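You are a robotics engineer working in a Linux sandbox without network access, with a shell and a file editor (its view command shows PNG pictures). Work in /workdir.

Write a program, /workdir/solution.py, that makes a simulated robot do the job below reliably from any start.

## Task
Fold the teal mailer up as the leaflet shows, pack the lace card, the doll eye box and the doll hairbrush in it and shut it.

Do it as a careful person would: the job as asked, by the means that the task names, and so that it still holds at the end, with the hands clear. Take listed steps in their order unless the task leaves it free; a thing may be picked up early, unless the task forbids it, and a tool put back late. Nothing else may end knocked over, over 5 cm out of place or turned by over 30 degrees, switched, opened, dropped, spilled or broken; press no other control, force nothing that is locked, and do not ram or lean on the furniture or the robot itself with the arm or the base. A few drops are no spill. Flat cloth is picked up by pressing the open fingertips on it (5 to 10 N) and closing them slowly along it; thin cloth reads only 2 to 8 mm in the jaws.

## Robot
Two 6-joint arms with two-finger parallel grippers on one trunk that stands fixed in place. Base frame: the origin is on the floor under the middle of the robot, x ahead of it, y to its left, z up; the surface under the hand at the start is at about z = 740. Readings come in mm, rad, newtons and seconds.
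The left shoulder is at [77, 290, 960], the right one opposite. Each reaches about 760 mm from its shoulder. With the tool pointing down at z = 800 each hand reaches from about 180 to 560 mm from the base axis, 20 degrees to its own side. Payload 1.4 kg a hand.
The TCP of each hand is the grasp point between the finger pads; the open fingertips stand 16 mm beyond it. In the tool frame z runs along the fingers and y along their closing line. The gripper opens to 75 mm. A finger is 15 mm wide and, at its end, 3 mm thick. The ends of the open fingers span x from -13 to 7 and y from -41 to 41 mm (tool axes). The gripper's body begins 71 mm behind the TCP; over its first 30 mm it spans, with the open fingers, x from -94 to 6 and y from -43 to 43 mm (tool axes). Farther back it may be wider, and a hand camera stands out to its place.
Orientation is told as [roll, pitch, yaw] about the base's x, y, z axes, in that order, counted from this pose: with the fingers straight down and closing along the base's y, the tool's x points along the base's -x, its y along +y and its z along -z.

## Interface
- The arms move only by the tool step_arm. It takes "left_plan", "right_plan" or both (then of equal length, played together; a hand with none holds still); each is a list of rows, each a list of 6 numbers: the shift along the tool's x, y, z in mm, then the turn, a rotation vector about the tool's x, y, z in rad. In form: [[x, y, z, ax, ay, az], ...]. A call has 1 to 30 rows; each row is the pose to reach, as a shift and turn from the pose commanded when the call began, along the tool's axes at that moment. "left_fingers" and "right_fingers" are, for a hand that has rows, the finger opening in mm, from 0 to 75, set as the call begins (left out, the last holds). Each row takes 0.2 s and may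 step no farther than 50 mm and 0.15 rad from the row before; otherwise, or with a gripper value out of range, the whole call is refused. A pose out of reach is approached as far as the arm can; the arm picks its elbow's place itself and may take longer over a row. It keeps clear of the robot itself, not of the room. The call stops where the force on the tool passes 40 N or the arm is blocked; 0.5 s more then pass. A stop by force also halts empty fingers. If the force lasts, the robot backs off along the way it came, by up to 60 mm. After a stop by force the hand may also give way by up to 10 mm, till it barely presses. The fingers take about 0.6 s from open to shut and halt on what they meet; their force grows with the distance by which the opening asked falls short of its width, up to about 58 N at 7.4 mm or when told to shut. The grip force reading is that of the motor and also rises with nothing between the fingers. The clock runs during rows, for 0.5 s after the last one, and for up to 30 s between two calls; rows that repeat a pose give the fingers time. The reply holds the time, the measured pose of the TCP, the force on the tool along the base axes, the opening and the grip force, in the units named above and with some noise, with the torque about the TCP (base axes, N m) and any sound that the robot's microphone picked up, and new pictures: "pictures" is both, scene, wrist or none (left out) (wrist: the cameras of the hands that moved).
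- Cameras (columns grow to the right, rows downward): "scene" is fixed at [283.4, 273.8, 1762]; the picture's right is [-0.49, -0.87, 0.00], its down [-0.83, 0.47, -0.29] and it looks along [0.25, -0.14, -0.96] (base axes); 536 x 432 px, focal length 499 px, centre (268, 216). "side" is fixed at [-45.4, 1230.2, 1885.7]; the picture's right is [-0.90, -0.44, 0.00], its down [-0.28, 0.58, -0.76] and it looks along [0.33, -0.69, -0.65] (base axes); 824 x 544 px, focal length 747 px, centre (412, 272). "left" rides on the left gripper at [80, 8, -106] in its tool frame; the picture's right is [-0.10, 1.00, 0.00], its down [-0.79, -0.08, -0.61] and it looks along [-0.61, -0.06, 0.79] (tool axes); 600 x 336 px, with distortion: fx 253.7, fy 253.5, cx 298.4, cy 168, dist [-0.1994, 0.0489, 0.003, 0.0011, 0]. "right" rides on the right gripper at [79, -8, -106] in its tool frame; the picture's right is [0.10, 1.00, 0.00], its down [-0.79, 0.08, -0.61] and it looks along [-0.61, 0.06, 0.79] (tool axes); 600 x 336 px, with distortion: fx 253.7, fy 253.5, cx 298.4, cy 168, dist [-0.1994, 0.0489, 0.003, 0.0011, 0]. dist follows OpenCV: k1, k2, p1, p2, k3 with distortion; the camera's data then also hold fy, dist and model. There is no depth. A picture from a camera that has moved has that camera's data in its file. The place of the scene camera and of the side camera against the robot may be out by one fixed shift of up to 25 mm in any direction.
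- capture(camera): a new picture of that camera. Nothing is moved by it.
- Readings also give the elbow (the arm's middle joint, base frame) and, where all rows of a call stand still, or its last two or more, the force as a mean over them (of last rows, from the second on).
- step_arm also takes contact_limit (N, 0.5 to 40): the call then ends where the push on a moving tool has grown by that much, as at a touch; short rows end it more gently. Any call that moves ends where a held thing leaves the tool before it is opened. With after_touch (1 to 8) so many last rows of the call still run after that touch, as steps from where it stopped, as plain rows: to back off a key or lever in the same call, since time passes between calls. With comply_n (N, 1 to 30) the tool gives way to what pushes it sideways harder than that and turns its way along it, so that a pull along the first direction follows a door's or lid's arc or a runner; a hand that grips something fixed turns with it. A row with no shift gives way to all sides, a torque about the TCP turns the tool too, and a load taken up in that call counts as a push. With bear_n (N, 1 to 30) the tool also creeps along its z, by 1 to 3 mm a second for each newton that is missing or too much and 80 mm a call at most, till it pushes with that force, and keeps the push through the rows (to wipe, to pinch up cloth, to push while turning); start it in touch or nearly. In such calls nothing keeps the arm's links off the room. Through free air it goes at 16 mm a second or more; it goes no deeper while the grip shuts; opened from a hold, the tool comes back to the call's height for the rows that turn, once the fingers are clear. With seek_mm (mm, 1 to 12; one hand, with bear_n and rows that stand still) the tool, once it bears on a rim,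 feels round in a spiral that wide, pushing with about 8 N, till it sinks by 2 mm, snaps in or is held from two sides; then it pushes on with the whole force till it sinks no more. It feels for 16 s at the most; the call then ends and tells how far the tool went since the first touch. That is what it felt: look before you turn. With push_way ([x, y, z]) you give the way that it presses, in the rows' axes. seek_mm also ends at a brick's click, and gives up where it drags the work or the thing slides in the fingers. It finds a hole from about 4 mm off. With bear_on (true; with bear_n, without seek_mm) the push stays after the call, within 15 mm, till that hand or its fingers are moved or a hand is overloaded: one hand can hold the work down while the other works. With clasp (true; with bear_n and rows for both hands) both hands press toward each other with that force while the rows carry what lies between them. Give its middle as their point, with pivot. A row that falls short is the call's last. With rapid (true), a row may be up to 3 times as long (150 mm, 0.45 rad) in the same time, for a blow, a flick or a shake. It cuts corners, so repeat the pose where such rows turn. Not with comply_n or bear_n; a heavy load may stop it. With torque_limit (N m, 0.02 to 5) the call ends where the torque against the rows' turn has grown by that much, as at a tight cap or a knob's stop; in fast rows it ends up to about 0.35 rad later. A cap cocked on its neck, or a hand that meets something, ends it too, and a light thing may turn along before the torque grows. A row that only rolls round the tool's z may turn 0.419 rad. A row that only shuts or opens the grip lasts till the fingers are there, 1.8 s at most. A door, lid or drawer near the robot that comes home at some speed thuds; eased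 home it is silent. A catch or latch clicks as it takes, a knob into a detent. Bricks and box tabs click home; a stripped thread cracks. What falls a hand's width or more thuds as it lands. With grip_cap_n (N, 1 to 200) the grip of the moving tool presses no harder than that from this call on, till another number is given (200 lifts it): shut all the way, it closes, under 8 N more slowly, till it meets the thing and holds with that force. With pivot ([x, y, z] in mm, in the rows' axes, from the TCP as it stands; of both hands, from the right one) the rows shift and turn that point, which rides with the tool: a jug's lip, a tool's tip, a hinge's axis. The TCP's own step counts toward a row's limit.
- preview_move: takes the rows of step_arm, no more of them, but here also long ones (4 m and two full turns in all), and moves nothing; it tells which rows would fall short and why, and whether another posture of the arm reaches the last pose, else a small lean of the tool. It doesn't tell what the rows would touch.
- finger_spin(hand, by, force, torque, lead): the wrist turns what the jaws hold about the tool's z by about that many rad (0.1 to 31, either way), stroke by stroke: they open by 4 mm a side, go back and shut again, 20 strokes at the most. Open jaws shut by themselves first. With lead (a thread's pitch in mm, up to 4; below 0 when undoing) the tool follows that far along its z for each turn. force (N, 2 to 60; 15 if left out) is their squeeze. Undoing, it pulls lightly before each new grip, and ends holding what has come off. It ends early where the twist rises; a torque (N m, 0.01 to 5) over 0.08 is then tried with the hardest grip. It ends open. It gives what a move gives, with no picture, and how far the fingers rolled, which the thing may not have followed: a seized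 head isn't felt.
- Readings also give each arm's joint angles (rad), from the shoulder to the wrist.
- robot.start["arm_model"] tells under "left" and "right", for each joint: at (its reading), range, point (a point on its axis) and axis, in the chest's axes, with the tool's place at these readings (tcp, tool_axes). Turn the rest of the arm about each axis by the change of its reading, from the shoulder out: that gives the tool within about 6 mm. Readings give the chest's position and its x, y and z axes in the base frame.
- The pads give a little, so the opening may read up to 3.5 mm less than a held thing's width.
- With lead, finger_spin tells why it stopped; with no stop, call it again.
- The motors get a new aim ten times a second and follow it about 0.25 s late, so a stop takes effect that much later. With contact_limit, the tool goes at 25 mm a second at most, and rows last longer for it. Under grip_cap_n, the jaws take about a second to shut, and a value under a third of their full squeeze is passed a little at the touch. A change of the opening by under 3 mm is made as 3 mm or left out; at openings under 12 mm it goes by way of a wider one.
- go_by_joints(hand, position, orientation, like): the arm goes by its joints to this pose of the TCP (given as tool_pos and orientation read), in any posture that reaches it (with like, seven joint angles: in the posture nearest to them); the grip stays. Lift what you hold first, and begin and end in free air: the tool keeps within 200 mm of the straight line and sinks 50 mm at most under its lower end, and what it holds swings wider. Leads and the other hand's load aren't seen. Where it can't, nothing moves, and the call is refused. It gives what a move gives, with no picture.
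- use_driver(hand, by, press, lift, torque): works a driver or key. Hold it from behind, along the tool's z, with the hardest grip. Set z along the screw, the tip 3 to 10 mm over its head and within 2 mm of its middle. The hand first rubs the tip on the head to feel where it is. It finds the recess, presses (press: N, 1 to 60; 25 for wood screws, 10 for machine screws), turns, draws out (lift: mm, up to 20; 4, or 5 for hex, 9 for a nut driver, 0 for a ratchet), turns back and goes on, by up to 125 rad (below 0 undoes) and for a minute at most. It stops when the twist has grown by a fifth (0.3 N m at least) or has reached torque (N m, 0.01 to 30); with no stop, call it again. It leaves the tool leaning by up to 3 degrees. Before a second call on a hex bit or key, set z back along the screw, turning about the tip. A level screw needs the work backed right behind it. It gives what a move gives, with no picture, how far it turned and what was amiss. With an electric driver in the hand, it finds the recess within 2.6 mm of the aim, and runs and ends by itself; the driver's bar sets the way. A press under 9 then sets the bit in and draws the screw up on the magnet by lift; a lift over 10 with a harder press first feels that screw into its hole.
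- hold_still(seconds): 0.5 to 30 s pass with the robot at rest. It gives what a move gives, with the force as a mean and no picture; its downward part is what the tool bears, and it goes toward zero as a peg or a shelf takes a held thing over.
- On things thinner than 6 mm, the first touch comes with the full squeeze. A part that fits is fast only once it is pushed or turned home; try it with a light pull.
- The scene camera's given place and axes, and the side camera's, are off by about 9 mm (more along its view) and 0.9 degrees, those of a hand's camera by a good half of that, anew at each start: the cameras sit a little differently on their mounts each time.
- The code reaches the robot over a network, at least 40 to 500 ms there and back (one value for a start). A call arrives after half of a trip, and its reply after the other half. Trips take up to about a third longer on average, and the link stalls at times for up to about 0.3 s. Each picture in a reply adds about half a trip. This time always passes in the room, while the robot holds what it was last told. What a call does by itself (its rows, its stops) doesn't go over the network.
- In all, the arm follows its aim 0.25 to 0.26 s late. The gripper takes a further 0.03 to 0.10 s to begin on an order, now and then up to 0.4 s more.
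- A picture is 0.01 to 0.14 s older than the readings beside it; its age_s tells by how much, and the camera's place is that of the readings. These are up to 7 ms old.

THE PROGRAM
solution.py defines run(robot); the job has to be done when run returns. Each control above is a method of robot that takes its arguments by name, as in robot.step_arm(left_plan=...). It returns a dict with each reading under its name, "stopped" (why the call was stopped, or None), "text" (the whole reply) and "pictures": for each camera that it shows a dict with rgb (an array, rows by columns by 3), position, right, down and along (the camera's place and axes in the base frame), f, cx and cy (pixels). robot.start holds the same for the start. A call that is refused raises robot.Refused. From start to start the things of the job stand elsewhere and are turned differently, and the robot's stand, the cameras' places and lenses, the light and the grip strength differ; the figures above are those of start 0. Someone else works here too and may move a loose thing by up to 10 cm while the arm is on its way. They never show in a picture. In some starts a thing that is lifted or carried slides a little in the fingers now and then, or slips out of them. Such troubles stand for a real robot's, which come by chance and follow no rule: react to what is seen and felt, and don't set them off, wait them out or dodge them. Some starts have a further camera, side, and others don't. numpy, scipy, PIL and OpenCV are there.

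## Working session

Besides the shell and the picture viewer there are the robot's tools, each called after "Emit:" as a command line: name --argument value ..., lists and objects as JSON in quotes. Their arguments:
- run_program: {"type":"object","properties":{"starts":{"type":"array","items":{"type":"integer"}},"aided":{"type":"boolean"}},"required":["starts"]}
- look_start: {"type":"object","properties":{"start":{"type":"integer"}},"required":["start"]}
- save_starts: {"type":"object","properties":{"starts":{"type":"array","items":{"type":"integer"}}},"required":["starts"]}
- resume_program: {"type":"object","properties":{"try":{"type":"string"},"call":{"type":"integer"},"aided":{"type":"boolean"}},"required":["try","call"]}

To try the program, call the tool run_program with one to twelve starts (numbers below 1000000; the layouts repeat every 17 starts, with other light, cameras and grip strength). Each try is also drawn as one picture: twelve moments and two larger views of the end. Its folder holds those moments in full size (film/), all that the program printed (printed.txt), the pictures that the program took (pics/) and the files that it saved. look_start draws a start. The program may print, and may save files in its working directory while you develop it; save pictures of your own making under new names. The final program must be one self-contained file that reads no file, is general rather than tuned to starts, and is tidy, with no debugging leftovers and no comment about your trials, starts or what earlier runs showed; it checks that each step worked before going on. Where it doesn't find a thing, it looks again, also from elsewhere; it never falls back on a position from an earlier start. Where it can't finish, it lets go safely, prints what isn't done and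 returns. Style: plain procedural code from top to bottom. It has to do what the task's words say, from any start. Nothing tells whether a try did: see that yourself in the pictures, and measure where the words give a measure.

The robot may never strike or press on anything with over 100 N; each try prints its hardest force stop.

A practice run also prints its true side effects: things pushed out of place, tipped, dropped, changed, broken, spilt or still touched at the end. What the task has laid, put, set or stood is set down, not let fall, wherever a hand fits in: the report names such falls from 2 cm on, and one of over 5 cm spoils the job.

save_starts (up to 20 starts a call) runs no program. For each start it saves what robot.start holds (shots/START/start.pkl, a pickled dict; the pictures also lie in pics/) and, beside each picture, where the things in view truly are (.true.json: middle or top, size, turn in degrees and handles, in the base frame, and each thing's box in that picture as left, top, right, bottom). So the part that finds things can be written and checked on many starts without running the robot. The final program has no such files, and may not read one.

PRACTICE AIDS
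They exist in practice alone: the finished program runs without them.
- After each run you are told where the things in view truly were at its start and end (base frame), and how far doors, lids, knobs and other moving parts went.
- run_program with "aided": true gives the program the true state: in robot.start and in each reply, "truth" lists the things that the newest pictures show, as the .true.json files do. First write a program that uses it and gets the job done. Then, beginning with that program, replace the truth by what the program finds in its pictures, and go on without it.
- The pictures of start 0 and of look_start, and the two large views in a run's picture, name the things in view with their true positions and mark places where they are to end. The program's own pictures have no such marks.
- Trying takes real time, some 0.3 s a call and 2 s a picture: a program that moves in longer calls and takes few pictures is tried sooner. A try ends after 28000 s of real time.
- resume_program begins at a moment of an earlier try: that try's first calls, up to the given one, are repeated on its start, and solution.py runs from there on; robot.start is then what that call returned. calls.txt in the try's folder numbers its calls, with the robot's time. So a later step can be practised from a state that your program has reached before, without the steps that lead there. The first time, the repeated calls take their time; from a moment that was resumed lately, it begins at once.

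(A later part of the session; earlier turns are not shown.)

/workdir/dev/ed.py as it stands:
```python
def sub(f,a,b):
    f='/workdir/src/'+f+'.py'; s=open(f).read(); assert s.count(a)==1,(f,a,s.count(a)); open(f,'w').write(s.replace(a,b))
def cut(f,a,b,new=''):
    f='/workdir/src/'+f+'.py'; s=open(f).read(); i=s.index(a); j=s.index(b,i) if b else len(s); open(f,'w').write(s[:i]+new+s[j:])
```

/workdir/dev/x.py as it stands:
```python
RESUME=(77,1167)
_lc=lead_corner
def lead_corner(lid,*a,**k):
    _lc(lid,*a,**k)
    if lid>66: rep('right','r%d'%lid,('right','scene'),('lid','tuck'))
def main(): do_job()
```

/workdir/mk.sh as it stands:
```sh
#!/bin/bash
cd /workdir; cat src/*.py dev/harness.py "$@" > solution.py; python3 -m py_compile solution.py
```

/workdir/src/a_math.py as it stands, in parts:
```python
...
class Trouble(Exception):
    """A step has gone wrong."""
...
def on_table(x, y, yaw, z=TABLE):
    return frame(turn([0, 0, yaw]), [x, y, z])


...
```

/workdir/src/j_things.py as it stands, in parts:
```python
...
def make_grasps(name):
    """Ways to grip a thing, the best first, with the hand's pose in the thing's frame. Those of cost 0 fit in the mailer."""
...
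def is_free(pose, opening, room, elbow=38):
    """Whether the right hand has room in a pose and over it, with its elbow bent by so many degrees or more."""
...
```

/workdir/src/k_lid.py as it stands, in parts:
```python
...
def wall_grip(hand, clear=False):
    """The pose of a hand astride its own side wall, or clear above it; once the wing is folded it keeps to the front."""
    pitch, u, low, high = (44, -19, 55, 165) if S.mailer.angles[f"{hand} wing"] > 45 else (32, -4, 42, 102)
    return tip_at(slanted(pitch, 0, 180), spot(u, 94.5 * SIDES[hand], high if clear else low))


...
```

```bash
cd /workdir && cat src/j_things.py src/e_start.py; cat tmp/t3.py
```

```text
# ---------------------------------------------------------------- moving the things

# Where each thing can be gripped: how far along it, the fingers' turn against it (degrees), its width there, and the cost.
GRIPS = {"lace card": [(0, 0, 44, 0)], "doll eye box": [(0, 0, 40, 0), (0, 90, 52, 2)], "doll hairbrush": [(-12, 0, 13, 0), (-28, 0, 13, 2)]}
PACKING_PLACE = vec(385, 72, 0)
SLOTS = {"lace card": (5, 44), "doll eye box": (0, -45), "doll hairbrush": (4, -1)}


def make_grasps(name):
    """Ways to grip a thing, the best first, with the hand's pose in the thing's frame. Those of cost 0 fit in the mailer."""
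    grasps = []
    for (along, twist, width, cost), flip, skew, pitch, roll in product(
            GRIPS[name], (0, 180), (0, 15, -15, 30, -30, 42, -42, 54, -54), (29, 22, 36, 40, 44, 10, 0, -12), (0, 9, -9, 17, -17)):
        span = width / np.cos(np.radians(skew)) + 22 * np.tan(np.radians(abs(skew)))
        if span > 67 or span * np.sin(np.radians(abs(roll))) > 11 or (abs(skew) > 15 and along == -12):
            continue
        ahead = turn([0, 0, np.radians(twist + flip + skew)])[:, 0]
        R, opening = turn(np.radians(roll) * ahead) @ attitude(leaning(ahead, pitch), -ahead), min(span + 26, 75)
        grasps.append(SimpleNamespace(
            hold=resting(R, vec(along, 0, 1.5) + pitch / 9 * ahead, opening), opening=opening, width=width, span=span, pitch=pitch,
            turn=twist + flip + skew, cost=cost + abs(skew) / 10 + abs(roll) / 5 + max(abs(pitch - 29) - 7, 0) / 7))
    return sorted(grasps, key=lambda grasp: (grasp.cost, abs(grasp.pitch - 29)))


def above(pose, height=45):
    """A pose over another; far out, it is drawn a little toward the arm's base."""
    inward = (S.arms["right"].points[0] - pose[:3, 3]) * (1, 1, 0)
    return raised(pose, height * (UP + np.interp(np.linalg.norm(inward), (380, 480), (0, 0.25)) * unit(inward)))


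def is_free(pose, opening, room, elbow=38):
    """Whether the right hand has room in a pose and over it, with its elbow bent by so many degrees or more."""
    wrist = apply(pose, [-44, 0, -166]) - S.arms["right"].points[0]
    q = posture("right", pose) if np.hypot(*wrist[:2]) < 590 else None
    if q is None or room(q, opening) < 4:
        return False
    high, miss = motor_angles("right", above(pose), q)
    return miss < 1 and room(high, 75) > 4 and min(q[ELBOW], high[ELBOW]) > np.radians(elbow)


def choose_grasp(name, place):
    room, grasps = surroundings("right", name), make_grasps(name)
    for elbow in (32, 24):
        for grasp in grasps:
            if is_free(on_table(*place) @ grasp.hold, grasp.opening, room, elbow):
                return grasp
    raise Trouble(f"there is no way to grip the {name}")


def spare_room(middles, goal):
    """How far balls on the table are from the mailer, on its way to a goal, and from where its right flap is taken up."""
    stops = [SimpleNamespace(place=place, angles=S.mailer.angles) for place in np.linspace(S.mailer.place, goal, 5)]
    gaps = [panel_gaps(vec(list(panel_poses(stop).values())), middles - 6 * UP, THING_BALL).min(0) for stop in stops]
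    if S.mailer.angles["right outer"] < 45:
        gaps.append(box_gaps((vec(-68, -300, 0), vec(62, -240, 20), 0), apply(inverse(on_table(*goal)), middles), THING_BALL))
    return np.min(gaps, 0)


def choose_spot(name, grasp, goal):
    """A place on the table where a thing is out of the way and easy to grip again."""
    base, ranked, room = S.arms["right"].points[0], [], surroundings("right", name)
    others = np.vstack([thing_balls(n, place) for n, place in S.things.items() if n != name] + [1e4 * UP])
    for x in np.arange(S.station[0] - 195, 641, 12):
        rows = vec(list(product([x], np.arange(S.station[1] - 200, -20, 12), np.radians([0, 17, -17, 35, -35, 60, -60, 90, -90]))))
        places = np.c_[rows[:, :2], np.arctan2(rows[:, 1] - base[1], x - base[0]) + rows[:, 2] - np.radians(grasp.turn)]
        middles, reach = np.vstack([thing_balls(name, place) for place in places]), np.hypot(x - base[0], rows[:, 1] - base[1])
        gaps = [cdist(middles, others).min(1) - 30, middles[:, 0] - S.station[0] + 228, spare_room(middles, goal) - 5]
        gaps = np.min(gaps + [box_gaps(box, middles, THING_BALL) for box in S.obstacles], 0).reshape(len(rows), -1).min(1)
        merits = np.minimum(gaps, 18) + np.minimum(gaps, 70) / 10 - abs(reach - 430) / 30 - 4 * abs(rows[:, 2]) - 9 * (rows[:, 1] < S.station[1])
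        ranked += [(merit, place) for merit, place, gap in zip(merits, places, gaps) if gap > 7]
    places = np.zeros((0, 3))
    for _, place in sorted(ranked, key=lambda row: -row[0]):
        if not (abs(places - place) < (20, 20, 0.35)).all(1).any():
            places = np.vstack([places, place])
    for laters in ([later for later in make_grasps(name) if later.cost == 0], [grasp]):
        for place in places:
            if is_free(on_table(*place) @ grasp.hold, grasp.span + 14, room):
                if any(is_free(on_table(*place) @ later.hold, later.opening + 6, room) for later in laters):
                    return place
    raise Trouble(f"there is no room to put the {name} aside")


def approach(name):
    """Brings the open right hand over a thing, looking until that stays where it is. Gives the grasp."""
    grasp = None
    for _ in range(5):
        if name not in S.things:
            find_things([name])
        planned = S.things[name]
        grasp = choose_grasp(name, planned)
        travel("right", above(on_table(*planned) @ grasp.hold), 75)
        view = take_view("right")
        fit, place = locate_thing(view, name, planned, 25)
        if fit < SURE:
            fit, place = locate_thing(view, name, planned, 120)
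        if fit < SURE:
            del S.things[name]
            continue
        if name != "doll hairbrush":
            place[2] = planned[2] + wrap(place[2] - planned[2], np.pi)
        S.things[name] = place
        near = np.hypot(*(place - planned)[:2]) < 14 and abs(wrap(place[2] - planned[2])) < 0.25
        if near and is_free(on_table(*place) @ grasp.hold, grasp.opening, surroundings("right", name), 22):
            return grasp
    raise Trouble(f"the {name} was not found again from close by")


def pick_up(name, grasp):
    pose, arm = on_table(*S.things[name]) @ grasp.hold, S.arms["right"]
    follow("right", [above(pose, 22)], step=10, fingers=grasp.opening)
    settle("right", 1.5)
    follow("right", [above(pose, 10), pose], step=5, push=[0 * UP, -1.5 * UP])
    if fingertip("right")[2] > apply(pose, TIP)[2] + 6:
        raise Trouble(f"the fingers came down on the {name}")
    follow("right", [pose], fingers=0, push=-1.5 * UP, rest=8, grip_cap_n=14)
    if not grasp.width - 7 < S.reply["right_grip_width"] < grasp.span + 7:
        raise Trouble(f"the fingers did not close on the {name}")
    S.taken = (name, S.things[name], pose)
    arm.load = apply(inverse(pose), thing_balls(name, S.things.pop(name)))
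    follow("right", [pose, above(pose, 12), above(pose)], step=9)


def put_down(pose, top):
    """Lowers what the right hand holds from a pose on top to one below, lets go of it and rises again."""
    width, rise = S.reply["right_grip_width"], unit(top[:3, 3] - pose[:3, 3])
    follow("right", [raised(pose, 14 * rise)], step=12)
    settle("right", 1.5)
    follow("right", [pose], step=4, push=-UP)
    S.arms["right"].load = np.zeros((0, 3))
    follow("right", [pose], fingers=width + 13, rest=3, grip_cap_n=200)
    follow("right", [raised(pose, 22 * rise), top], step=10)


def put_on_table(name, place, pose):
    travel("right", above(pose))
    put_down(pose, above(pose))
    S.things[name] = place


def put_aside(name, grasp, goal):
    place = choose_spot(name, grasp, goal)
    pick_up(name, grasp)
    put_on_table(name, place, on_table(*place) @ grasp.hold)


def put_in(name, grasp):
    """Sets a thing in its slot, with the hand leaning clear of the lid and of the nearer side wall."""
    travel("left", PARKED["left"])
    pick_up(name, grasp)
    u, v = SLOTS[name]
    tilt = np.radians([v / 11, grasp.pitch - 29, 0])
    slot = frame(turn(tilt), (u, v, CARD + abs(tilt[:2]) @ SIZES[name][::-1] / 2))
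    pose = on_table(*S.mailer.place) @ slot @ on_table(0, 0, -np.radians(grasp.turn), 0) @ grasp.hold
    travel("right", raised(pose, 98 * UP))
    make_sure("right")
    put_down(pose, raised(pose, 98 * UP))


def clear_way(goal):
    """Puts aside the things that lie where the blank is to be slid and worked on."""
    for _ in range(9):
        in_way = [name for name, place in S.things.items() if spare_room(thing_balls(name, place), goal).min() < 9]
        if not in_way:
            return
        name = min(in_way, key=lambda n: S.things[n][0])
        try:
            put_aside(name, approach(name), goal)
        except Trouble as trouble:
            back_off(trouble)
        find_things(LOOKS, look())
    raise Trouble("the things could not be put aside")


def is_packed(name, views):
    """Whether the pictures show something other than teal card in a thing's slot."""
    points = vec([spot(*(SLOTS[name] + vec(u, v)), CARD + 10) for u in range(-20, 21, 10) for v in (-6, 0, 6)])
    covered = [False]
    for view in views:
        pixels = project(view.picture, view.camera, points)
        clear = (ray_hits(panel_poses(S.mailer), view.camera[:3, 3], points).min(1) > 1) & (sample(view.free, pixels) > 0.9)
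        covered += list(sample(view.tint, pixels)[clear] < 0.22)
    return np.mean(covered) > 0.45


def pack(name):
    for _ in range(8):
        try:
            slide_box(PACKING_PLACE)
            grasp = approach(name)
            if grasp.cost == 0:
                put_in(name, grasp)
            else:
                put_aside(name, grasp, S.mailer.place)
        except Trouble as trouble:
            back_off(trouble)
        views = look()
        if name not in S.things and is_packed(name, views):
            return S.packed.append(name)
        find_things([name], views)
    raise Trouble(f"the {name} is not packed")


# ---------------------------------------------------------------- getting ready

PARKED = {hand: frame(turn([0, 0, 0.5 * s]) @ DOWN, [230, 430 * s, 1020]) for hand, s in SIDES.items()}


def begin(robot):
    S.robot, S.reply, S.stand, S.clicks = robot, robot.start, np.zeros(6), 0
    S.arms = {hand: make_arm(robot.start, hand) for hand in HANDS}
    S.fixed_cameras, S.sightings, S.stays, S.obstacles, S.things, S.packed = {}, [], [], [], {}, []
    S.mailer = make_mailer(400, 150, 0)
    for hand in HANDS:
        here = read_pose(robot.start, hand)
        jump(hand, frame(here[:3, :3], [*here[:2, 3], max(here[2, 3], 1000)]))
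        follow(hand, [PARKED[hand]], step=45)


def find_blank():
    """Finds the flat blank roughly: with the scene camera, or else with the left hand's."""
    for lookout in (None, (370, 330, 90, 0), (370, 180, 90, 0)):
        for view in views_from("left", [lookout]) if lookout else [take_view("scene")]:
            place, fit = search_mailer(view, np.radians(np.arange(-60, 61, 3)))
            if fit > 0.6:
                S.mailer.place = place
                S.stays.append(place)
                return
    raise Trouble("the blank was not found")


def viewpoints(hand, count):
    """Varied poses of a hand from which its camera sees much of the blank, in a short order."""
    arm, room, random, chosen = S.arms[hand], surroundings(hand), np.random.default_rng(len(S.sightings)), []
    middle = spot(40, 0, 0)
    middle = middle + unit(arm.points[0] - middle) * (1, 1, 0) * np.clip(np.hypot(*(arm.points[0] - middle)[:2]) - 510, 0, 130)
    for _ in range(300 * count):
        place = middle + random.uniform((-130, -200, 70), (60, 200, 190))
        heading = np.arctan2(*(place - arm.points[0])[1::-1])
        R = turn([0, 0, heading + random.uniform(-1.6, 1.6)]) @ turn([*random.uniform(-0.6, 0.6, 2), 0]) @ DOWN
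        pose = frame(R, place)
        eye, sight = apply(pose, [80, 0, -106]), R @ vec(-0.4, 0, 0.9)
        if sight[2] > -0.65 or np.linalg.norm(eye + sight * (TABLE - eye[2]) / sight[2] - middle) > 110 or place[0] > 560:
            continue
        q, miss = motor_angles(hand, pose, arm.q)
        if miss < 0.5 and min((q - arm.usable[:, 0]).min(), (arm.usable[:, 1] - q).min()) > 0.15 and room(q, 75) > 35:
            chosen.append((q[5], pose))
        if len(chosen) == count:
            break
    return [pose for _, pose in sorted(chosen, key=lambda c: c[0])]


def learn_arm(hand, count):
    """Looks at the flat blank from many poses and calibrates the arm by it."""
    for number, pose in enumerate(viewpoints(hand, count)):
        travel(hand, pose, 75 * (number % 2))
        call("hold_still", seconds=0.5)
        known = sum(s.hand == hand for s in S.sightings)
        if add_sighting(take_view(hand), wide=known < 4) and known in (0, 1, 3):
            calibrate()
    travel(hand, PARKED[hand], 75)
    return calibrate()


def get_ready():
    """Calibrates both arms and the scene camera on the flat blank, then finds the furniture and the things."""
    for hand in HANDS:
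        for _ in range(3):
            if sum(s.hand == hand for s in S.sightings) < 9:
                if not S.sightings or S.sightings[-1].hand == hand:
                    find_blank()
                learn_arm(hand, 12)
    view = take_view("scene")
    S.fixed_cameras["scene"] = view.camera = locate_camera(view, S.mailer, FIXED_SPREAD, (30, 20, 12, 6, 3, 3))[0]
    views = [view] + views_from("right", LOOKOUTS[:3])
    S.station, fit = locate_station(views)
    if fit < 0.3:
        raise Trouble("the other work on the table was not made out")
    S.obstacles = [(vec(low) + (*S.station, TABLE), vec(high) + (*S.station, TABLE), skin) for low, high, skin in FURNITURE]
    find_things(LOOKS, views)


exec(open('/workdir/dev/off.py').read())
def desc(g,place):
    R=(on_table(*place)@g.hold)[:3,:3]; return f"c{g.cost:.1f} t{g.turn}"
for s in map(int,sys.argv[1:]) if len(sys.argv)>1 else range(17):
    layout(s); goal=vec(min(379,S.station[0]-57),113,0); row=f'{s:2d}'; t0=time.time()
    def stage(k,goal):
        g=choose_grasp(k,S.things[k]); p=choose_spot(k,g,goal); r=f" {k[-4:]} {desc(g,S.things[k])}->{p[0]:.0f},{p[1]:.0f} ({spare_room(thing_balls(k,p),goal).min():.0f});"; S.things[k]=p; return r
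    for k in sorted(LOOKS,key=lambda k:S.things[k][0]):
        if spare_room(thing_balls(k,S.things[k]),goal).min()<9:
            try: row+=stage(k,goal)
            except Trouble as e: row+=f' !!{e}'
    row+=' || '; S.mailer=make_mailer(390,80,-.05); S.mailer.angles.update(BOXED)
    for k in list(LOOKS):
        try:
            for i in range(3):
                g=choose_grasp(k,S.things[k])
                if g.cost==0: break
                row+=stage(k,S.mailer.place)
            else: row+=' !!never clean'
        except Trouble as e: row+=f' !!{e}'
        del S.things[k]
    print(row,'%.0fs'%(time.time()-t0))
```

```bash
cd /workdir && cat src/i_sides.py
```

```text
# ---------------------------------------------------------------- the ears and the side walls

def rolled(side, outer, bend):
    """The pose of an inner wall with the outer wall at one angle and the two creases above it bent by another in all."""
    top = np.interp(bend, (20, 40, 125, 180), (0, 8, 11, 90))
    angles = {f"{side} outer": outer, f"{side} top": top, f"{side} inner": bend - top}
    return panel_poses(refolded(angles))[f"{side} inner"], angles


def side_pose(side, outer, bend, lean, opening, reach, u=-12, pitch=27):
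    """The pose of a hand whose inner fingertip bears on an inner wall, reach mm from its end."""
    s, M = SIDES[side], rolled(side, outer, bend)[0]
    R = turn(way(0, -np.radians(pitch * np.interp(outer, (20, 90), (0.1, 1))))) @ aimed(-90 * s, lean, 180)
    if outer + bend < 66:
        point = apply(M, (u, 248.2 * s, 0)) + reach * leaning(bearing(-90 * s), 24) + way(0, 2.5 * s, -2)
    else:
        point = apply(M, (u, (248.2 - reach) * s, np.interp(bend, (90, 150), (-3.5, 0))))
    return tip_at(R, point + R[:, 1] * np.sign(R[:, 1] @ way(0, s, -1)) * opening / 2)


def raising_steps(side):
    """(outer, bend, lean, opening, reach) on the way from under an inner wall to astride the upright side."""
    rest = S.mailer.angles[f"{side} inner"]
    reach = np.clip((70 * np.sin(np.radians(rest)) - 7) / np.cos(np.radians(24)), 10, 20)
    rows = [(0, rest, 34, 0), (3, rest + 4, 34, 0), (8, rest + 8, 34, 0), (14, rest + 12, 34, 0), (21, rest + 15, 34, 0), (30, 40, 34, 0),
            (38, 43, 34, 0), (46, 45, 34, 0), (54, 46, 34, 0), (62, 47, 34, 0), (70, 48, 33, 0), (77, 49, 30, 0), (84, 50, 26, 0), (90, 53, 22, 0),
            (90, 62, 14, 0), (90, 72, 7, 0), (90, 74, 7, 18), (90, 75, 7, 36), (90, 76, 7, 54), (90, 77, 7, 70)]
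    return [(*row, reach) for row in rows] + [(90, 88, 6, 70, 16), (90, 99, 5, 68, 14), (90, 110, 4, 63, 12)]


def ear_pull(hand, opening, height, v=95):
    return resting(slanted(0, -12 * SIDES[hand], 90 * SIDES[hand]), spot(0, v * SIDES[hand], height), opening)


def hold_floor(hand):
    """Presses the floor down, out of the way of the other hand at work on its own side."""
    if hand == "left":
        press_down(hand, aimed(-40, 17, 171), spot(-19, 27, CARD))
    else:
        press_down(hand, aimed(45, 20, 194), spot(-8, -29, CARD))


# How the hand slants (see slanted) while it sweeps an ear: with the ear open, half way and far in.
EAR_SLANTS = {"left front ear": vec([(24, -39, 92), (27, -44, 135), (-2, -29, 99)]),
              "left back ear": vec([(1, -51, 156), (27, -39, 226), (30, -41, 258)]),
              "right front ear": vec([(26, 32, -89), (26, 46, -140), (-12, 37, -96)]),
              "right back ear": vec([(5, 53, -157), (23, 39, -226), (29, 43, -249)])}


def fold_ear(side, wall):
    s, name = SIDES[side], f"{side} {wall} ear"
    point = (73.5 if wall == "back" else -73.5, s * 136.5, -4)

    def attitude_at(angle):
        return slanted(*[np.interp(angle, (10, 85, 165), column) for column in EAR_SLANTS[name].T])

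    def pose_at(angle):
        return tip_at(attitude_at(angle), apply(panel_at(name, angle), point) + UP * np.interp(angle, (-45, -10), (8, 0)))

    slide_blank(WALLS_PLACE, 10)
    hold_floor(other(side))
    travel(side, raised(pose_at(-38), way(0, 22 * s, 24)), 0)
    follow(side, [pose_at(-38), pose_at(-22)], step=8)
    angles = (-8, 4, 16, 30, 48, 68, 90, 110, 128, 144, 156, 165)
    sweep(side, name, point, attitude_at, angles, [(0, 0, np.interp(a, (0, 100, 165), (0.6, 1, 2.4))) for a in angles], (1, 1, 2.5))
    follow(side, [pose_at(a) for a in (150, 130, 110, 90, 70)], step=12)
    S.mailer.angles[name] = 88
    lift_off(other(side))


def lead_side(side, steps, push, most):
    for outer, bend, lean, opening, reach in steps:
        guide(side, [side_pose(side, outer, bend, lean, opening, reach)], rolled(side, outer, bend)[0][:3, :3], push, most, fingers=opening)
        S.mailer.angles.update(rolled(side, outer, bend)[1])


def raise_side(side):
    steps = raising_steps(side)
    first = side_pose(side, *steps[0])
    start = tip_at(first[:3, :3], spot(-12, (187 + 70.2 * np.cos(np.radians(steps[0][1]))) * SIDES[side], 5))
    travel(side, raised(start, 28 * UP), 0)
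    follow(side, [start, first], step=6)
    lead_side(side, steps[1:], (0, 0, 1.7), (1, 3, 3))


def raise_side_again(side):
    """Takes a side that has sprung back between the fingers and stands it up."""
    outer = S.mailer.angles[f"{side} outer"]
    first = side_pose(side, outer, 108, 92 - outer, 68, 24)
    travel(side, raised(first, -40 * first[:3, 2] + 10 * UP), 68)
    follow(side, [first], step=6)
    steps = [(angle, 108, 92 - angle, 48, 24) for angle in np.linspace(outer, 91, 7)]
    lead_side(side, steps + [(91, 114, 2, 49, 21), (90, 120, 3, 52, 16)], (0, 0, 0.3), (1, 3, 1))


def pull_walls_up(hand):
    """Presses on the top edges of both ears of the hand's own side and draws them together, which stands their walls up."""
    travel(hand, ear_pull(hand, 75, 100), 75)
    follow(hand, [ear_pull(hand, 75, 79)], step=8)
    follow(hand, [ear_pull(hand, 75, 73)] * 2, step=3, push=[0 * UP, -3 * UP])
    for t in np.r_[np.linspace(0.1, 1, 10), 1]:
        guide(hand, [ear_pull(hand, 75 - 40 * t, 73 - 10 * t, 95)], np.eye(3), -(4 + 12 * t) * UP, (3, 3, 0), fingers=75 - 40 * t)
    S.mailer.angles.update(front=86, back=86)


def release_ears(hand):
    """Swings the ears under the fingertips back in before it leaves them."""
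    for v in (95, 91, 87, 84, 84):
        guide(hand, [ear_pull(hand, 35, 62, v)], np.eye(3), way(0, -1.5 * SIDES[hand], -8), (3, 3, 0))
    lift_off(hand, 40)


PALM = vec(8, 0, -68)


def astride(side, v, z):
    return tip_at(slanted(33, 0, 180), spot(14, v * SIDES[side], z))


def latch_side(side):
    """Presses a side's top down with the palm while the fingers close gently on its two walls, till the tabs click."""
    def press(force, **options):
        follow(side, [astride(side, 94.5, max(fingertip(side)[2] - TABLE, 11))], push=-force * UP, **{"rest": 3, **options})

    arm, S.clicks = S.arms[side], 0
    for step in ((90, 122, 3, 55, 13, -4, 29), (90, 130, 2, 51, 12, 4, 31), (90, 140, 1, 45, 12, 12, 33)):
        guide(side, [side_pose(side, *step)], rolled(side, *step[:2])[0][:3, :3], (0, 0, 1.5), (2, 3, 4), fingers=step[3])
    guide(side, [astride(side, 79, 30), astride(side, 81, 25)], np.eye(3), -UP, (2, 2, 3))
    follow(side, [astride(side, 94, 20)], step=3, fingers=15, rest=6, push=-2 * UP)
    if S.reply[side + "_grip_width"] > 21:
        raise Trouble(f"the {side} inner wall is jammed")
    arm.contact = PALM
    for light in (9, 15, 5):
        press(light, fingers=15, grip_cap_n=200)
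        for squeeze in (3, 7, 13):
            if S.reply[side + "_grip_width"] > 10.3:
                press(light, fingers=0, grip_cap_n=squeeze, rest=8)
        for force in (16, 19, 22, 24, 26):
            if S.clicks < 2:
                press(force, grip_cap_n=3)
        if S.clicks >= 2:
            break
    press(22, fingers=15, grip_cap_n=200)
    press(25)
    follow(side, [astride(side, 94.5, 14)])
    arm.contact = TIP
    follow(side, [astride(side, 94.5, 16)], fingers=26)
    follow(side, [astride(side, 94.5, 16), raised(astride(side, 94.5, 92), way(-36, 0))], step=12)
    S.mailer.angles.update(side_angles(side, *((90, 180) if S.clicks else (51, 115))))


def fold_side(side):
    slide_blank(WALLS_PLACE, 11)
    hold_floor(other(side))
    if S.mailer.angles[f"{side} inner"] < 60:
        raise_side(side)
    else:
        raise_side_again(side)
    if side == "left":
        lift_off("right")
        pull_walls_up("right")
        latch_side(side)
        release_ears("right")
    else:
        latch_side(side)
        lift_off("left", 90)
```

```bash
cd /workdir && python3 - <<'E'
import sys; sys.path.insert(0,'dev')
from ed import *
cut('j_things','    places = np.zeros((0, 3))\n','    raise Trouble(f"there is no room','''    ranked, distinct = [place for _, place in sorted(ranked, key=lambda row: -row[0])], np.zeros((0, 3))
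    for place in ranked:
        if not (abs(distinct - place) < (20, 20, 0.35)).all(1).any():
            distinct = np.vstack([distinct, place])
    for places, laters in ((distinct, [later for later in make_grasps(name) if later.cost == 0]), (ranked, [grasp])):
        for place in places:
            if is_free(on_table(*place) @ grasp.hold, grasp.span + 14, room):
                if any(is_free(on_table(*place) @ later.hold, later.opening + 6, room) for later in laters):
                    return place
''')
sub('k_lid','(44, -19, 55, 165)','(44, -26, 58, 165)')
E
python3 tmp/t3.py 13 0 9 3; echo -n > dev/x.py; ./mk.sh dev/x.py
```

```text
13  box c0.0 t0->506,-348 (148); card c0.0 t180->242,-108 (15); ||  8s
 0  box c0.0 t180->510,-170 (36); ||  card c1.5 t-15->390,-122 (62); rush c1.1 t180->474,-134 (78); 13s
 9 card c0.0 t180->618,-220 (104); ||  rush c9.0 t30->462,-148 (103); 12s
 3  box c0.0 t0->592,-120 (53); ||  card c1.8 t180->412,-96 (39); rush c8.4 t150->604,-48 (122); 17s
```

Emit:
run_program --starts '[0,2,5]' --aided true

```text
start 0: the program ran to its end; ended at 1232 s after 656 calls; force stops 2, the hardest at 40 N; side effects: none; picture: runs/082_start0/film.png
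truly, at the start (base frame, mm): teal mailer middle [423.0, 164.0, 741.0], turned -78.0 degrees; lace card middle [583.0, -103.0, 748.0], turned 105.0 degrees; teal mailer inside top [427.0, 165.0, 743.0], turned -78.0 degrees; doll eye box middle [426.0, -138.0, 748.0], turned 176.0 degrees; doll hairbrush middle [680.0, -109.0, 748.0], turned -172.0 degrees; teal mailer front wall middle [328.0, 143.0, 741.0], turned to 0.0 degrees (shut 90.0, open 0.0); teal mailer right front ear middle [356.0, 24.0, 741.0], turned to -0.0 degrees (shut 90.0, open 0.0); teal mailer left front ear middle [302.0, 263.0, 741.0], turned to -0.0 degrees (shut 90.0, open 0.0); teal mailer right outer wall middle [453.0, 33.0, 741.0], turned to -0.0 degrees (shut 90.0, open 0.0); pinned hair strip middle [385.0, -546.0, 756.0], turned 0.0 degrees; teal mailer right wall top middle [461.0, -6.0, 741.0], turned to 0.0 degrees (shut 90.0, open 0.0); teal mailer left outer wall middle [394.0, 296.0, 741.0], turned to 0.0 degrees (shut 90.0, open 0.0); pinned hair strip middle [441.0, -546.0, 756.0], turned 0.0 degrees; teal mailer back wall middle [519.0, 186.0, 741.0], turned to -0.0 degrees (shut 90.0, open 0.0); teal mailer right inner wall middle [470.0, -45.0, 741.0], turned to 0.0 degrees (shut 90.0, open 0.0); teal mailer left wall top middle [386.0, 335.0, 741.0], turned to 0.0 degrees (shut 90.0, open 0.0)
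truly, at the end (base frame, mm): teal mailer middle [395.0, 116.0, 741.0], turned -89.0 degrees; lace card middle [583.0, -103.0, 748.0], turned 105.0 degrees; teal mailer inside top [399.0, 116.0, 743.0], turned -89.0 degrees; doll eye box middle [471.0, -146.0, 748.0], turned -164.0 degrees; doll hairbrush middle [680.0, -109.0, 748.0], turned -172.0 degrees; teal mailer left lid wing middle [451.0, 229.0, 875.0], turned to 21.7 degrees (shut 90.0, open 0.0); teal mailer right lid wing middle [463.0, 3.0, 874.0], turned to 1.3 degrees (shut 90.0, open 0.0); teal mailer right inner wall middle [396.0, 2.0, 819.0], turned to 93.5 degrees (shut 90.0, open 0.0); teal mailer left wall top middle [393.0, 212.0, 815.0], turned to 87.3 degrees (shut 90.0, open 0.0); teal mailer right wall top middle [396.0, -30.0, 801.0], turned to 12.1 degrees (shut 90.0, open 0.0); teal mailer tuck flap middle [469.0, 117.0, 967.0], turned to -0.4 degrees (shut 90.0, open 0.0); teal mailer left front ear middle [360.0, 211.0, 777.0], turned to 89.6 degrees (shut 90.0, open 0.0); teal mailer left outer wall middle [393.0, 215.0, 778.0], turned to 89.6 degrees (shut 90.0, open 0.0); teal mailer right front ear middle [362.0, 25.0, 777.0], turned to 98.0 degrees (shut 90.0, open 0.0); teal mailer left inner wall middle [393.0, 208.0, 779.0], turned to 92.1 degrees (shut 90.0, open 0.0); teal mailer lid middle [463.0, 117.0, 874.0], turned to -1.5 degrees (shut 90.0, open 0.0)
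truly, parts that move: teal mailer front wall turns from 90 (shut) to 0 (open) degrees: 0 at the start, 0 to 144.2 on the way, 90.2 at the end; teal mailer right front ear turns from 90 (shut) to 0 (open) degrees: -0 at the start, -20.5 to 168 on the way, 98 at the end; teal mailer left front ear turns from 90 (shut) to 0 (open) degrees: -0 at the start, -15.4 to 162.5 on the way, 89.6 at the end; teal mailer right outer wall turns from 90 (shut) to 0 (open) degrees: -0 at the start, -0.1 to 90.4 on the way, 50.6 at the end; teal mailer right wall top turns from 90 (shut) to 0 (open) degrees: 0 at the start, -1.6 to 25.9 on the way, 12.1 at the end; teal mailer left outer wall turns from 90 (shut) to 0 (open) degrees: 0 at the start, -0.1 to 90.9 on the way, 89.6 at the end; teal mailer back wall turns from 90 (shut) to 0 (open) degrees: -0 at the start, -0.1 to 145.9 on the way, 87.9 at the end; teal mailer right inner wall turns from 90 (shut) to 0 (open) degrees: 0 at the start, 0 to 154.8 on the way, 93.5 at the end
 112 0) off 8 1 1 s91 front=18/17 ck 202
fold t408 (380 111 0) off 9 1 1 s91 Linner=23/23 ck 223
fold t446 (380 111 1) off 9 1 1 s91 Lwing=28/27 ck 244
fold t553 (362 107 5) off 9 1 1 s83 back=82/82 LBear=0/-8 RBear=-0/-8 lift_b~7 bend_b~9 ck 307
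slide_bla t602 (393 118 2) off 8 2 1 s88 LBear=0/-8 RBear=-0/-8 ck 327
fold t666 (395 119 1) off 9 2 1 s90 front=81/80 LBear=-0/-8 RFear=0/-7 RBear=-1/-8 rub_up~11 fold_f~7 ck 364
fold t729 (396 119 1) off 9 2 1 s94 LBear=-0/-7 RFear=86/88 RBear=-1/-7 fold_e~8 ck 393
fold t787 (396 118 1) off 8 1 1 s95 back=68/69 LBear=-0/-7 RBear=83/84 fold_e~6 ck 421
fold t846 (396 119 1) off 8 2 1 s96 LFear=86/88 LBear=-1/-7 fold_e~7 ck 448
fold t904 (395 118 1) off 8 1 1 s97 LBear=86/87 fold_e~6 ck 476
  SOUND 536 heard: click, click
fold t1040 (395 120 1) off 9 2 1 s94 front=91/90 back=87/88 Louter=91/90 Ltop=90/89 Linner=90/90 raise_~6 pull_w~1 latch_~7 releas~13 ck 556
STOPPED 598 stopped in row 2 (right hand): the force on the tool passed its limit at 40 N (the readings are from after the stop); the commanded pose is now the measured one
  at 598 ['fold_side', 'latch_side', 'press', 'follow', 'send'] Backing off: stopped in row 2 (right hand): the force on the tool passed its limit at 40 N (the readings are from after the stop); the commanded pose is now the measured one
fold t1138 (394 119 -1) off 8 0 1 s90 RFear=87/99 Router=9/12 Rtop=34/12 Rinner=73/92 raise_~15 latch_~47 ck 610
STOPPED 630 stopped in row 4 (right hand): the force on the tool passed its limit at 40 N (the readings are from after the stop); the commanded pose is now the measured one
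  at 630 ['fold_side', 'latch_side', 'guide', 'guide', 'follow', 'send'] Backing off: stopped in row 4 (right hand): the force on the tool passed its limit at 40 N (the readings are from after the stop); the commanded pose is now the measured one
fold t1205 (399 121 2) off 8 1 1 s94 RFear=87/98 Router=50/51 Rtop=4/12 Rinner=102/94 raise_~29 latch_~43 ck 642
  at 642 ['fold_side', 'slide_blank', 'drag'] Backing off: neither hand gets at the blank
fold t1215 (400 121 2) off 8 1 1 s93 RFear=87/98 Router=50/51 Rtop=33/12 Rinner=73/94 ck 649
  at 649 ['fold_side', 'slide_blank', 'drag'] Backing off: neither hand gets at the blank
fold t1226 (400 121 2) off 9 1 1 s93 RFear=87/98 Router=50/51 Rtop=33/12 Rinner=73/94 ck 656
  at 656 ['do_job', 'fold'] Backing off: the mailer's right outer would not fold
Not finished: the mailer's right outer would not fold
real 658 cpu 70 sim 1231.7

start 2: the program ran to its end; ended at 1117 s after 542 calls; force stops 0; side effects: none; picture: runs/082_start2/film.png
truly, at the start (base frame, mm): teal mailer middle [395.0, 256.0, 741.0], turned -108.0 degrees; lace card middle [441.0, -95.0, 748.0], turned -62.0 degrees; teal mailer inside top [398.0, 254.0, 743.0], turned -108.0 degrees; doll eye box middle [340.0, -52.0, 748.0], turned -15.0 degrees; doll hairbrush middle [452.0, -4.0, 748.0], turned -174.0 degrees; pinned hair strip middle [391.0, -496.0, 756.0], turned 0.0 degrees; pinned hair strip middle [335.0, -496.0, 756.0], turned 0.0 degrees; pinned hair strip middle [447.0, -496.0, 756.0], turned 0.0 degrees; teal mailer front wall middle [302.0, 286.0, 741.0], turned to 0.0 degrees (shut 90.0, open 0.0); teal mailer right outer wall middle [353.0, 127.0, 741.0], turned to -0.0 degrees (shut 90.0, open 0.0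); pinned hair strip middle [503.0, -496.0, 756.0], turned 0.0 degrees; teal mailer right front ear middle [265.0, 169.0, 741.0], turned to -0.0 degrees (shut 90.0, open 0.0); teal mailer back wall middle [488.0, 225.0, 741.0], turned to -0.0 degrees (shut 90.0, open 0.0); teal mailer right wall top middle [341.0, 89.0, 741.0], turned to 0.0 degrees (shut 90.0, open 0.0); teal mailer right back ear middle [449.0, 109.0, 741.0], turned to 0.0 degrees (shut 90.0, open 0.0); pinned hair strip middle [559.0, -496.0, 756.0], turned 0.0 degrees
truly, at the end (base frame, mm): teal mailer middle [399.0, 124.0, 741.0], turned -87.0 degrees; lace card middle [554.0, -343.0, 748.0], turned 140.0 degrees; teal mailer inside top [403.0, 124.0, 743.0], turned -87.0 degrees; doll eye box middle [552.0, -104.0, 748.0], turned 24.0 degrees; doll hairbrush middle [271.0, -119.0, 748.0], turned -101.0 degrees; teal mailer left lid wing middle [470.0, 238.0, 875.0], turned to 33.3 degrees (shut 90.0, open 0.0); teal mailer right lid wing middle [495.0, 14.0, 871.0], turned to 0.1 degrees (shut 90.0, open 0.0); teal mailer tuck flap middle [509.0, 129.0, 962.0], turned to 0.2 degrees (shut 90.0, open 0.0); teal mailer lid middle [489.0, 128.0, 871.0], turned to 0.5 degrees (shut 90.0, open 0.0); teal mailer left inner wall middle [389.0, 336.0, 755.0], turned to 21.7 degrees (shut 90.0, open 0.0); teal mailer right front ear middle [309.0, -3.0, 752.0], turned to -0.0 degrees (shut 90.0, open 0.0); teal mailer left back ear middle [466.0, 250.0, 775.0], turned to -7.3 degrees (shut 90.0, open 0.0); teal mailer right inner wall middle [408.0, -88.0, 751.0], turned to 15.2 degrees (shut 90.0, open 0.0); teal mailer right back ear middle [477.0, 5.0, 775.0], turned to -7.4 degrees (shut 90.0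, open 0.0); teal mailer left front ear middle [298.0, 242.0, 752.0], turned to -0.0 degrees (shut 90.0, open 0.0); teal mailer right wall top middle [406.0, -50.0, 742.0], turned to 0.0 degrees (shut 90.0, open 0.0)
truly, parts that move: teal mailer front wall turns from 90 (shut) to 0 (open) degrees: 0 at the start, 0 to 41.4 on the way, 17.6 at the end; teal mailer right outer wall turns from 90 (shut) to 0 (open) degrees: -0 at the start, -0.1 to 0.2 on the way, 0 at the end; teal mailer right front ear turns from 90 (shut) to 0 (open) degrees: -0 at the start, -0 to -0 on the way, -0 at the end; teal mailer back wall turns from 90 (shut) to 0 (open) degrees: -0 at the start, -0.1 to 145.8 on the way, 77 at the end; teal mailer right wall top turns from 90 (shut) to 0 (open) degrees: 0 at the start, -1.8 to 3.4 on the way, 0 at the end; teal mailer right back ear turns from 90 (shut) to 0 (open) degrees: 0 at the start, -7.6 to 0.1 on the way, -7.4 at the end; teal mailer left front ear turns from 90 (shut) to 0 (open) degrees: -0 at the start, -0 to -0 on the way, -0 at the end; teal mailer left outer wall turns from 90 (shut) to 0 (open) degrees: 0 at the start, -0.1 to 0.2 on the way, 0 at the end
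(262 -188 13) rush:s86(-12 -9 -2) rush:r41(-112 -179 178) rush:r49(31 10 71)
ready 24 station 457 -217 ck 97
  pick[105] c0.0 p22 t180 w40  box:r75(-13 -7 -4)
clear_way t234 (391 247 -20) off -0 -13 -2 s97  ck 122
  find card:l44(64 -51 83) card:r32(-199 64 56) card:s36(-201 208 62)  box:l82(-10 -17 85)  box:r1(-284 4 58)  box:s64(-17 -12 -3) rush:l58(133 -266 -173) rush:r68(-15 -4 2) rush:s86(-13 -10 0) card:r71(-14 -11 -2)
  pick[132] c0.0 p29 t0 w44 card:r66(-15 -7 -2)
clear_way t311 (391 247 -20) off -1 -13 -2 s97  ck 148
  find card:l54(6 10 57) card:r31(-312 312 36) card:s73(-22 -10 1)  box:l85(-14 -10 -3)  box:r1(-283 4 58)  box:s64(-17 -12 -3) rush:l57(73 -170 -36) rush:r71(-15 -5 2) rush:s86(-13 -10 0)
  pick[154] c0.0 p29 t180 w14 rush:r86(-10 -9 -2)
clear_way t366 (390 247 -20) off -1 -13 -2 s97  ck 170
  find card:l44(-48 198 57) card:r35(-315 271 31) card:s73(-23 -11 1)  box:l85(-12 -13 -3)  box:r2(-278 59 72)  box:s65(-17 -12 -3) rush:l59(318 -152 114) rush:r43(-32 183 -173) rush:s44(199 -45 -118)
slide_bla t416 (376 122 -3) off -4 -12 -2 s92  ck 189
slide_bla t451 (379 111 0) off -5 -11 -2 s94  ck 207
fold t492 (380 110 0) off -5 -12 -2 s94 Rinner=13/14 ck 228
fold t529 (379 110 0) off -5 -12 -2 s95 front=18/17 ck 249
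fold t570 (379 109 0) off -5 -12 -2 s95 Linner=22/23 ck 269
STOPPED 278 stopped in row 9 (left hand): the arm was blocked (hand on something outside); the commanded pose is now the measured one
  at 278 ['crease', 'pinch_up', 'follow', 'send'] Backing off: stopped in row 9 (left hand): the arm was blocked (hand on something outside); the commanded pose is now the measured one
fold t605 (379 107 -1) off -5 -12 -2 s94 Lwing=1/0 ck 288
fold t648 (379 108 -1) off -5 -11 -2 s94 Lwing=25/25 ck 309
fold t767 (353 98 7) off -5 -12 -1 s85 back=82/82 LBear=0/-8 Lwing=33/34 RBear=-0/-8 lift_b~8 bend_b~15 ck 372
slide_bla t824 (390 116 1) off -4 -13 -2 s93 LBear=0/-8 RBear=-0/-8 ck 392
fold t894 (390 116 1) off -4 -13 -2 s92 front=17/18 LBear=-0/-8 RBear=-1/-8 rub_up~14 fold_f~26 ck 429
fold t968 (390 116 1) off -4 -12 -2 s92 front=17/18 LBear=-0/-7 RBear=-1/-8 rub_up~15 fold_f~29 ck 467
fold t1042 (391 116 1) off -4 -12 -2 s95 front=16/18 LBear=-0/-7 RBear=-1/-7 rub_up~13 fold_f~28 ck 505
fold t1112 (391 116 1) off -5 -12 -2 s95 front=17/18 LBear=-1/-7 RBear=-1/-7 rub_up~13 fold_f~28 ck 542
  at 542 ['do_job', 'fold'] Backing off: the mailer's front would not fold
Not finished: the mailer's front would not fold
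real 529 cpu 66 sim 1116.3

start 5: the program crashed; ended at 322 s after 199 calls; force stops 0; side effects: none; picture: runs/082_start5/film.png
truly, at the start (base frame, mm): teal mailer middle [386.0, 19.0, 741.0], turned -92.0 degrees; lace card middle [515.0, -240.0, 748.0], turned 31.0 degrees; teal mailer inside top [390.0, 19.0, 743.0], turned -92.0 degrees; doll eye box middle [673.0, -175.0, 748.0], turned -64.0 degrees; doll hairbrush middle [595.0, -211.0, 748.0], turned -94.0 degrees; teal mailer front wall middle [288.0, 23.0, 741.0], turned to 0.0 degrees (shut 90.0, open 0.0); teal mailer left front ear middle [293.0, 145.0, 741.0], turned to -0.0 degrees (shut 90.0, open 0.0); teal mailer right front ear middle [285.0, -100.0, 741.0], turned to -0.0 degrees (shut 90.0, open 0.0); teal mailer left outer wall middle [391.0, 154.0, 741.0], turned to 0.0 degrees (shut 90.0, open 0.0); teal mailer right outer wall middle [381.0, -116.0, 741.0], turned to -0.0 degrees (shut 90.0, open 0.0); teal mailer left wall top middle [392.0, 194.0, 741.0], turned to 0.0 degrees (shut 90.0, open 0.0); pinned hair strip middle [335.0, -358.0, 756.0], turned 180.0 degrees; teal mailer back wall middle [484.0, 15.0, 741.0], turned to -0.0 degrees (shut 90.0, open 0.0); pinned hair strip middle [335.0, -646.0, 756.0], turned 0.0 degrees; teal mailer right wall top middle [379.0, -156.0, 741.0], turned to 0.0 degrees (shut 90.0, open 0.0); teal mailer left inner wall middle [393.0, 233.0, 741.0], turned to 0.0 degrees (shut 90.0, open 0.0)
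truly, at the end (base frame, mm): teal mailer middle [383.0, 101.0, 742.0], turned -91.0 degrees; lace card middle [515.0, -240.0, 748.0], turned 31.0 degrees; teal mailer inside top [387.0, 101.0, 743.0], turned -91.0 degrees; doll eye box middle [673.0, -175.0, 748.0], turned -64.0 degrees; doll hairbrush middle [595.0, -211.0, 748.0], turned -94.0 degrees; teal mailer front wall middle [287.0, 103.0, 751.0], turned to 15.9 degrees (shut 90.0, open 0.0); teal mailer back wall middle [482.0, 99.0, 742.0], turned to -0.0 degrees (shut 90.0, open 0.0); teal mailer right outer wall middle [380.0, -34.0, 742.0], turned to 0.1 degrees (shut 90.0, open 0.0); teal mailer right front ear middle [285.0, -19.0, 751.0], turned to 0.0 degrees (shut 90.0, open 0.0); teal mailer right back ear middle [477.0, -24.0, 742.0], turned to 0.0 degrees (shut 90.0, open 0.0); teal mailer left outer wall middle [387.0, 236.0, 742.0], turned to 0.1 degrees (shut 90.0, open 0.0); teal mailer left front ear middle [291.0, 226.0, 751.0], turned to 0.0 degrees (shut 90.0, open 0.0); teal mailer right wall top middle [379.0, -74.0, 742.0], turned to -1.3 degrees (shut 90.0, open 0.0); teal mailer left back ear middle [483.0, 222.0, 742.0], turned to 0.1 degrees (shut 90.0, open 0.0); teal mailer left wall top middle [388.0, 276.0, 742.0], turned to -0.6 degrees (shut 90.0, open 0.0); teal mailer right inner wall middle [379.0, -112.0, 751.0], turned to 16.4 degrees (shut 90.0, open 0.0)
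truly, parts that move: teal mailer front wall turns from 90 (shut) to 0 (open) degrees: 0 at the start, 0 to 40.9 on the way, 15.9 at the end; teal mailer left front ear turns from 90 (shut) to 0 (open) degrees: -0 at the start, -0 to -0 on the way, 0 at the end; teal mailer right front ear turns from 90 (shut) to 0 (open) degrees: -0 at the start, -0 to -0 on the way, 0 at the end; teal mailer left outer wall turns from 90 (shut) to 0 (open) degrees: 0 at the start, -0.1 to 0.1 on the way, 0.1 at the end; teal mailer right outer wall turns from 90 (shut) to 0 (open) degrees: -0 at the start, -0.1 to 0.2 on the way, 0.1 at the end; teal mailer left wall top turns from 90 (shut) to 0 (open) degrees: 0 at the start, -0.7 to 3.4 on the way, -0.6 at the end; teal mailer back wall turns from 90 (shut) to 0 (open) degrees: -0 at the start, -0.1 to -0 on the way, -0 at the end; teal mailer right wall top turns from 90 (shut) to 0 (open) degrees: 0 at the start, -1.8 to 2.7 on the way, -1.3 at the end
  find card:s74(-3 5 1) card:r81(-1 5 1) card:r78(-3 4 1)  box:s64(-6 7 2)  box:r84(-3 6 0)  box:r85(-4 4 4) rush:s86(-3 5 0) rush:r92(-1 4 0) rush:r93(-2 5 0)
ready 24 station 472 -352 ck 97
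slide_bla t187 (381 106 -1) off -1 -0 1 s99  ck 115
fold t220 (381 106 -1) off -0 0 1 s99 Rinner=15/16 ck 136
fold t249 (380 106 -1) off -1 -0 -0 s98 front=18/16 ck 157
fold t283 (380 106 -1) off -1 0 1 s99 Linner=23/22 ck 176
fold t317 (379 105 -1) off -0 0 -0 s99 Lwing=21/20 ck 197
  REACH 198 right  an: row 7 (row 7: the arm would meet the other arm; short by 11.0 mm and 0.035 rad)
real 171 cpu 21 sim 321.8
Traceback (most recent call last):
  File "solution.py", line 2144, in run
    else: _run(robot)
          ~~~~^^^^^^^
  File "solution.py", line 2056, in run
    do_job()
    ~~~~~~^^
  File "solution.py", line 2037, in do_job
    fold(["back"], 66, fold_back_wall)
    ~~~~^^^^^^^^^^^^^^^^^^^^^^^^^^^^^^
  File "solution.py", line 2028, in fold
    step(*arguments)
    ~~~~^^^^^^^^^^^^
  File "solution.py", line 1453, in fold_back_wall
    press_down("right", aimed(30, 37, 275), spot(-20, 57, CARD), force=13)
    ~~~~~~~~~~^^^^^^^^^^^^^^^^^^^^^^^^^^^^^^^^^^^^^^^^^^^^^^^^^^^^^^^^^^^^
  File "solution.py", line 1265, in press_down
    travel(hand, raised(pose, 28 * UP), opening)
    ~~~~~~^^^^^^^^^^^^^^^^^^^^^^^^^^^^^^^^^^^^^^
  File "solution.py", line 1106, in travel
    return send({hand: aims}, {hand: fingers})
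  File "solution.py", line 247, in send
    jump(hand, true_pose(hand))
    ~~~~^^^^^^^^^^^^^^^^^^^^^^^
  File "solution.py", line 307, in jump
    return call("go_by_joints", hand=hand, position=arm.commanded[:3, 3].tolist(), orientation=angles.tolist(),
  File "solution.py", line 2069, in call
    r=_call(name,**a); NCALL[0]+=1
  File "solution.py", line 198, in call
    reply = getattr(S.robot, name)(**arguments)
Refused: it found no way there; nothing moved
```

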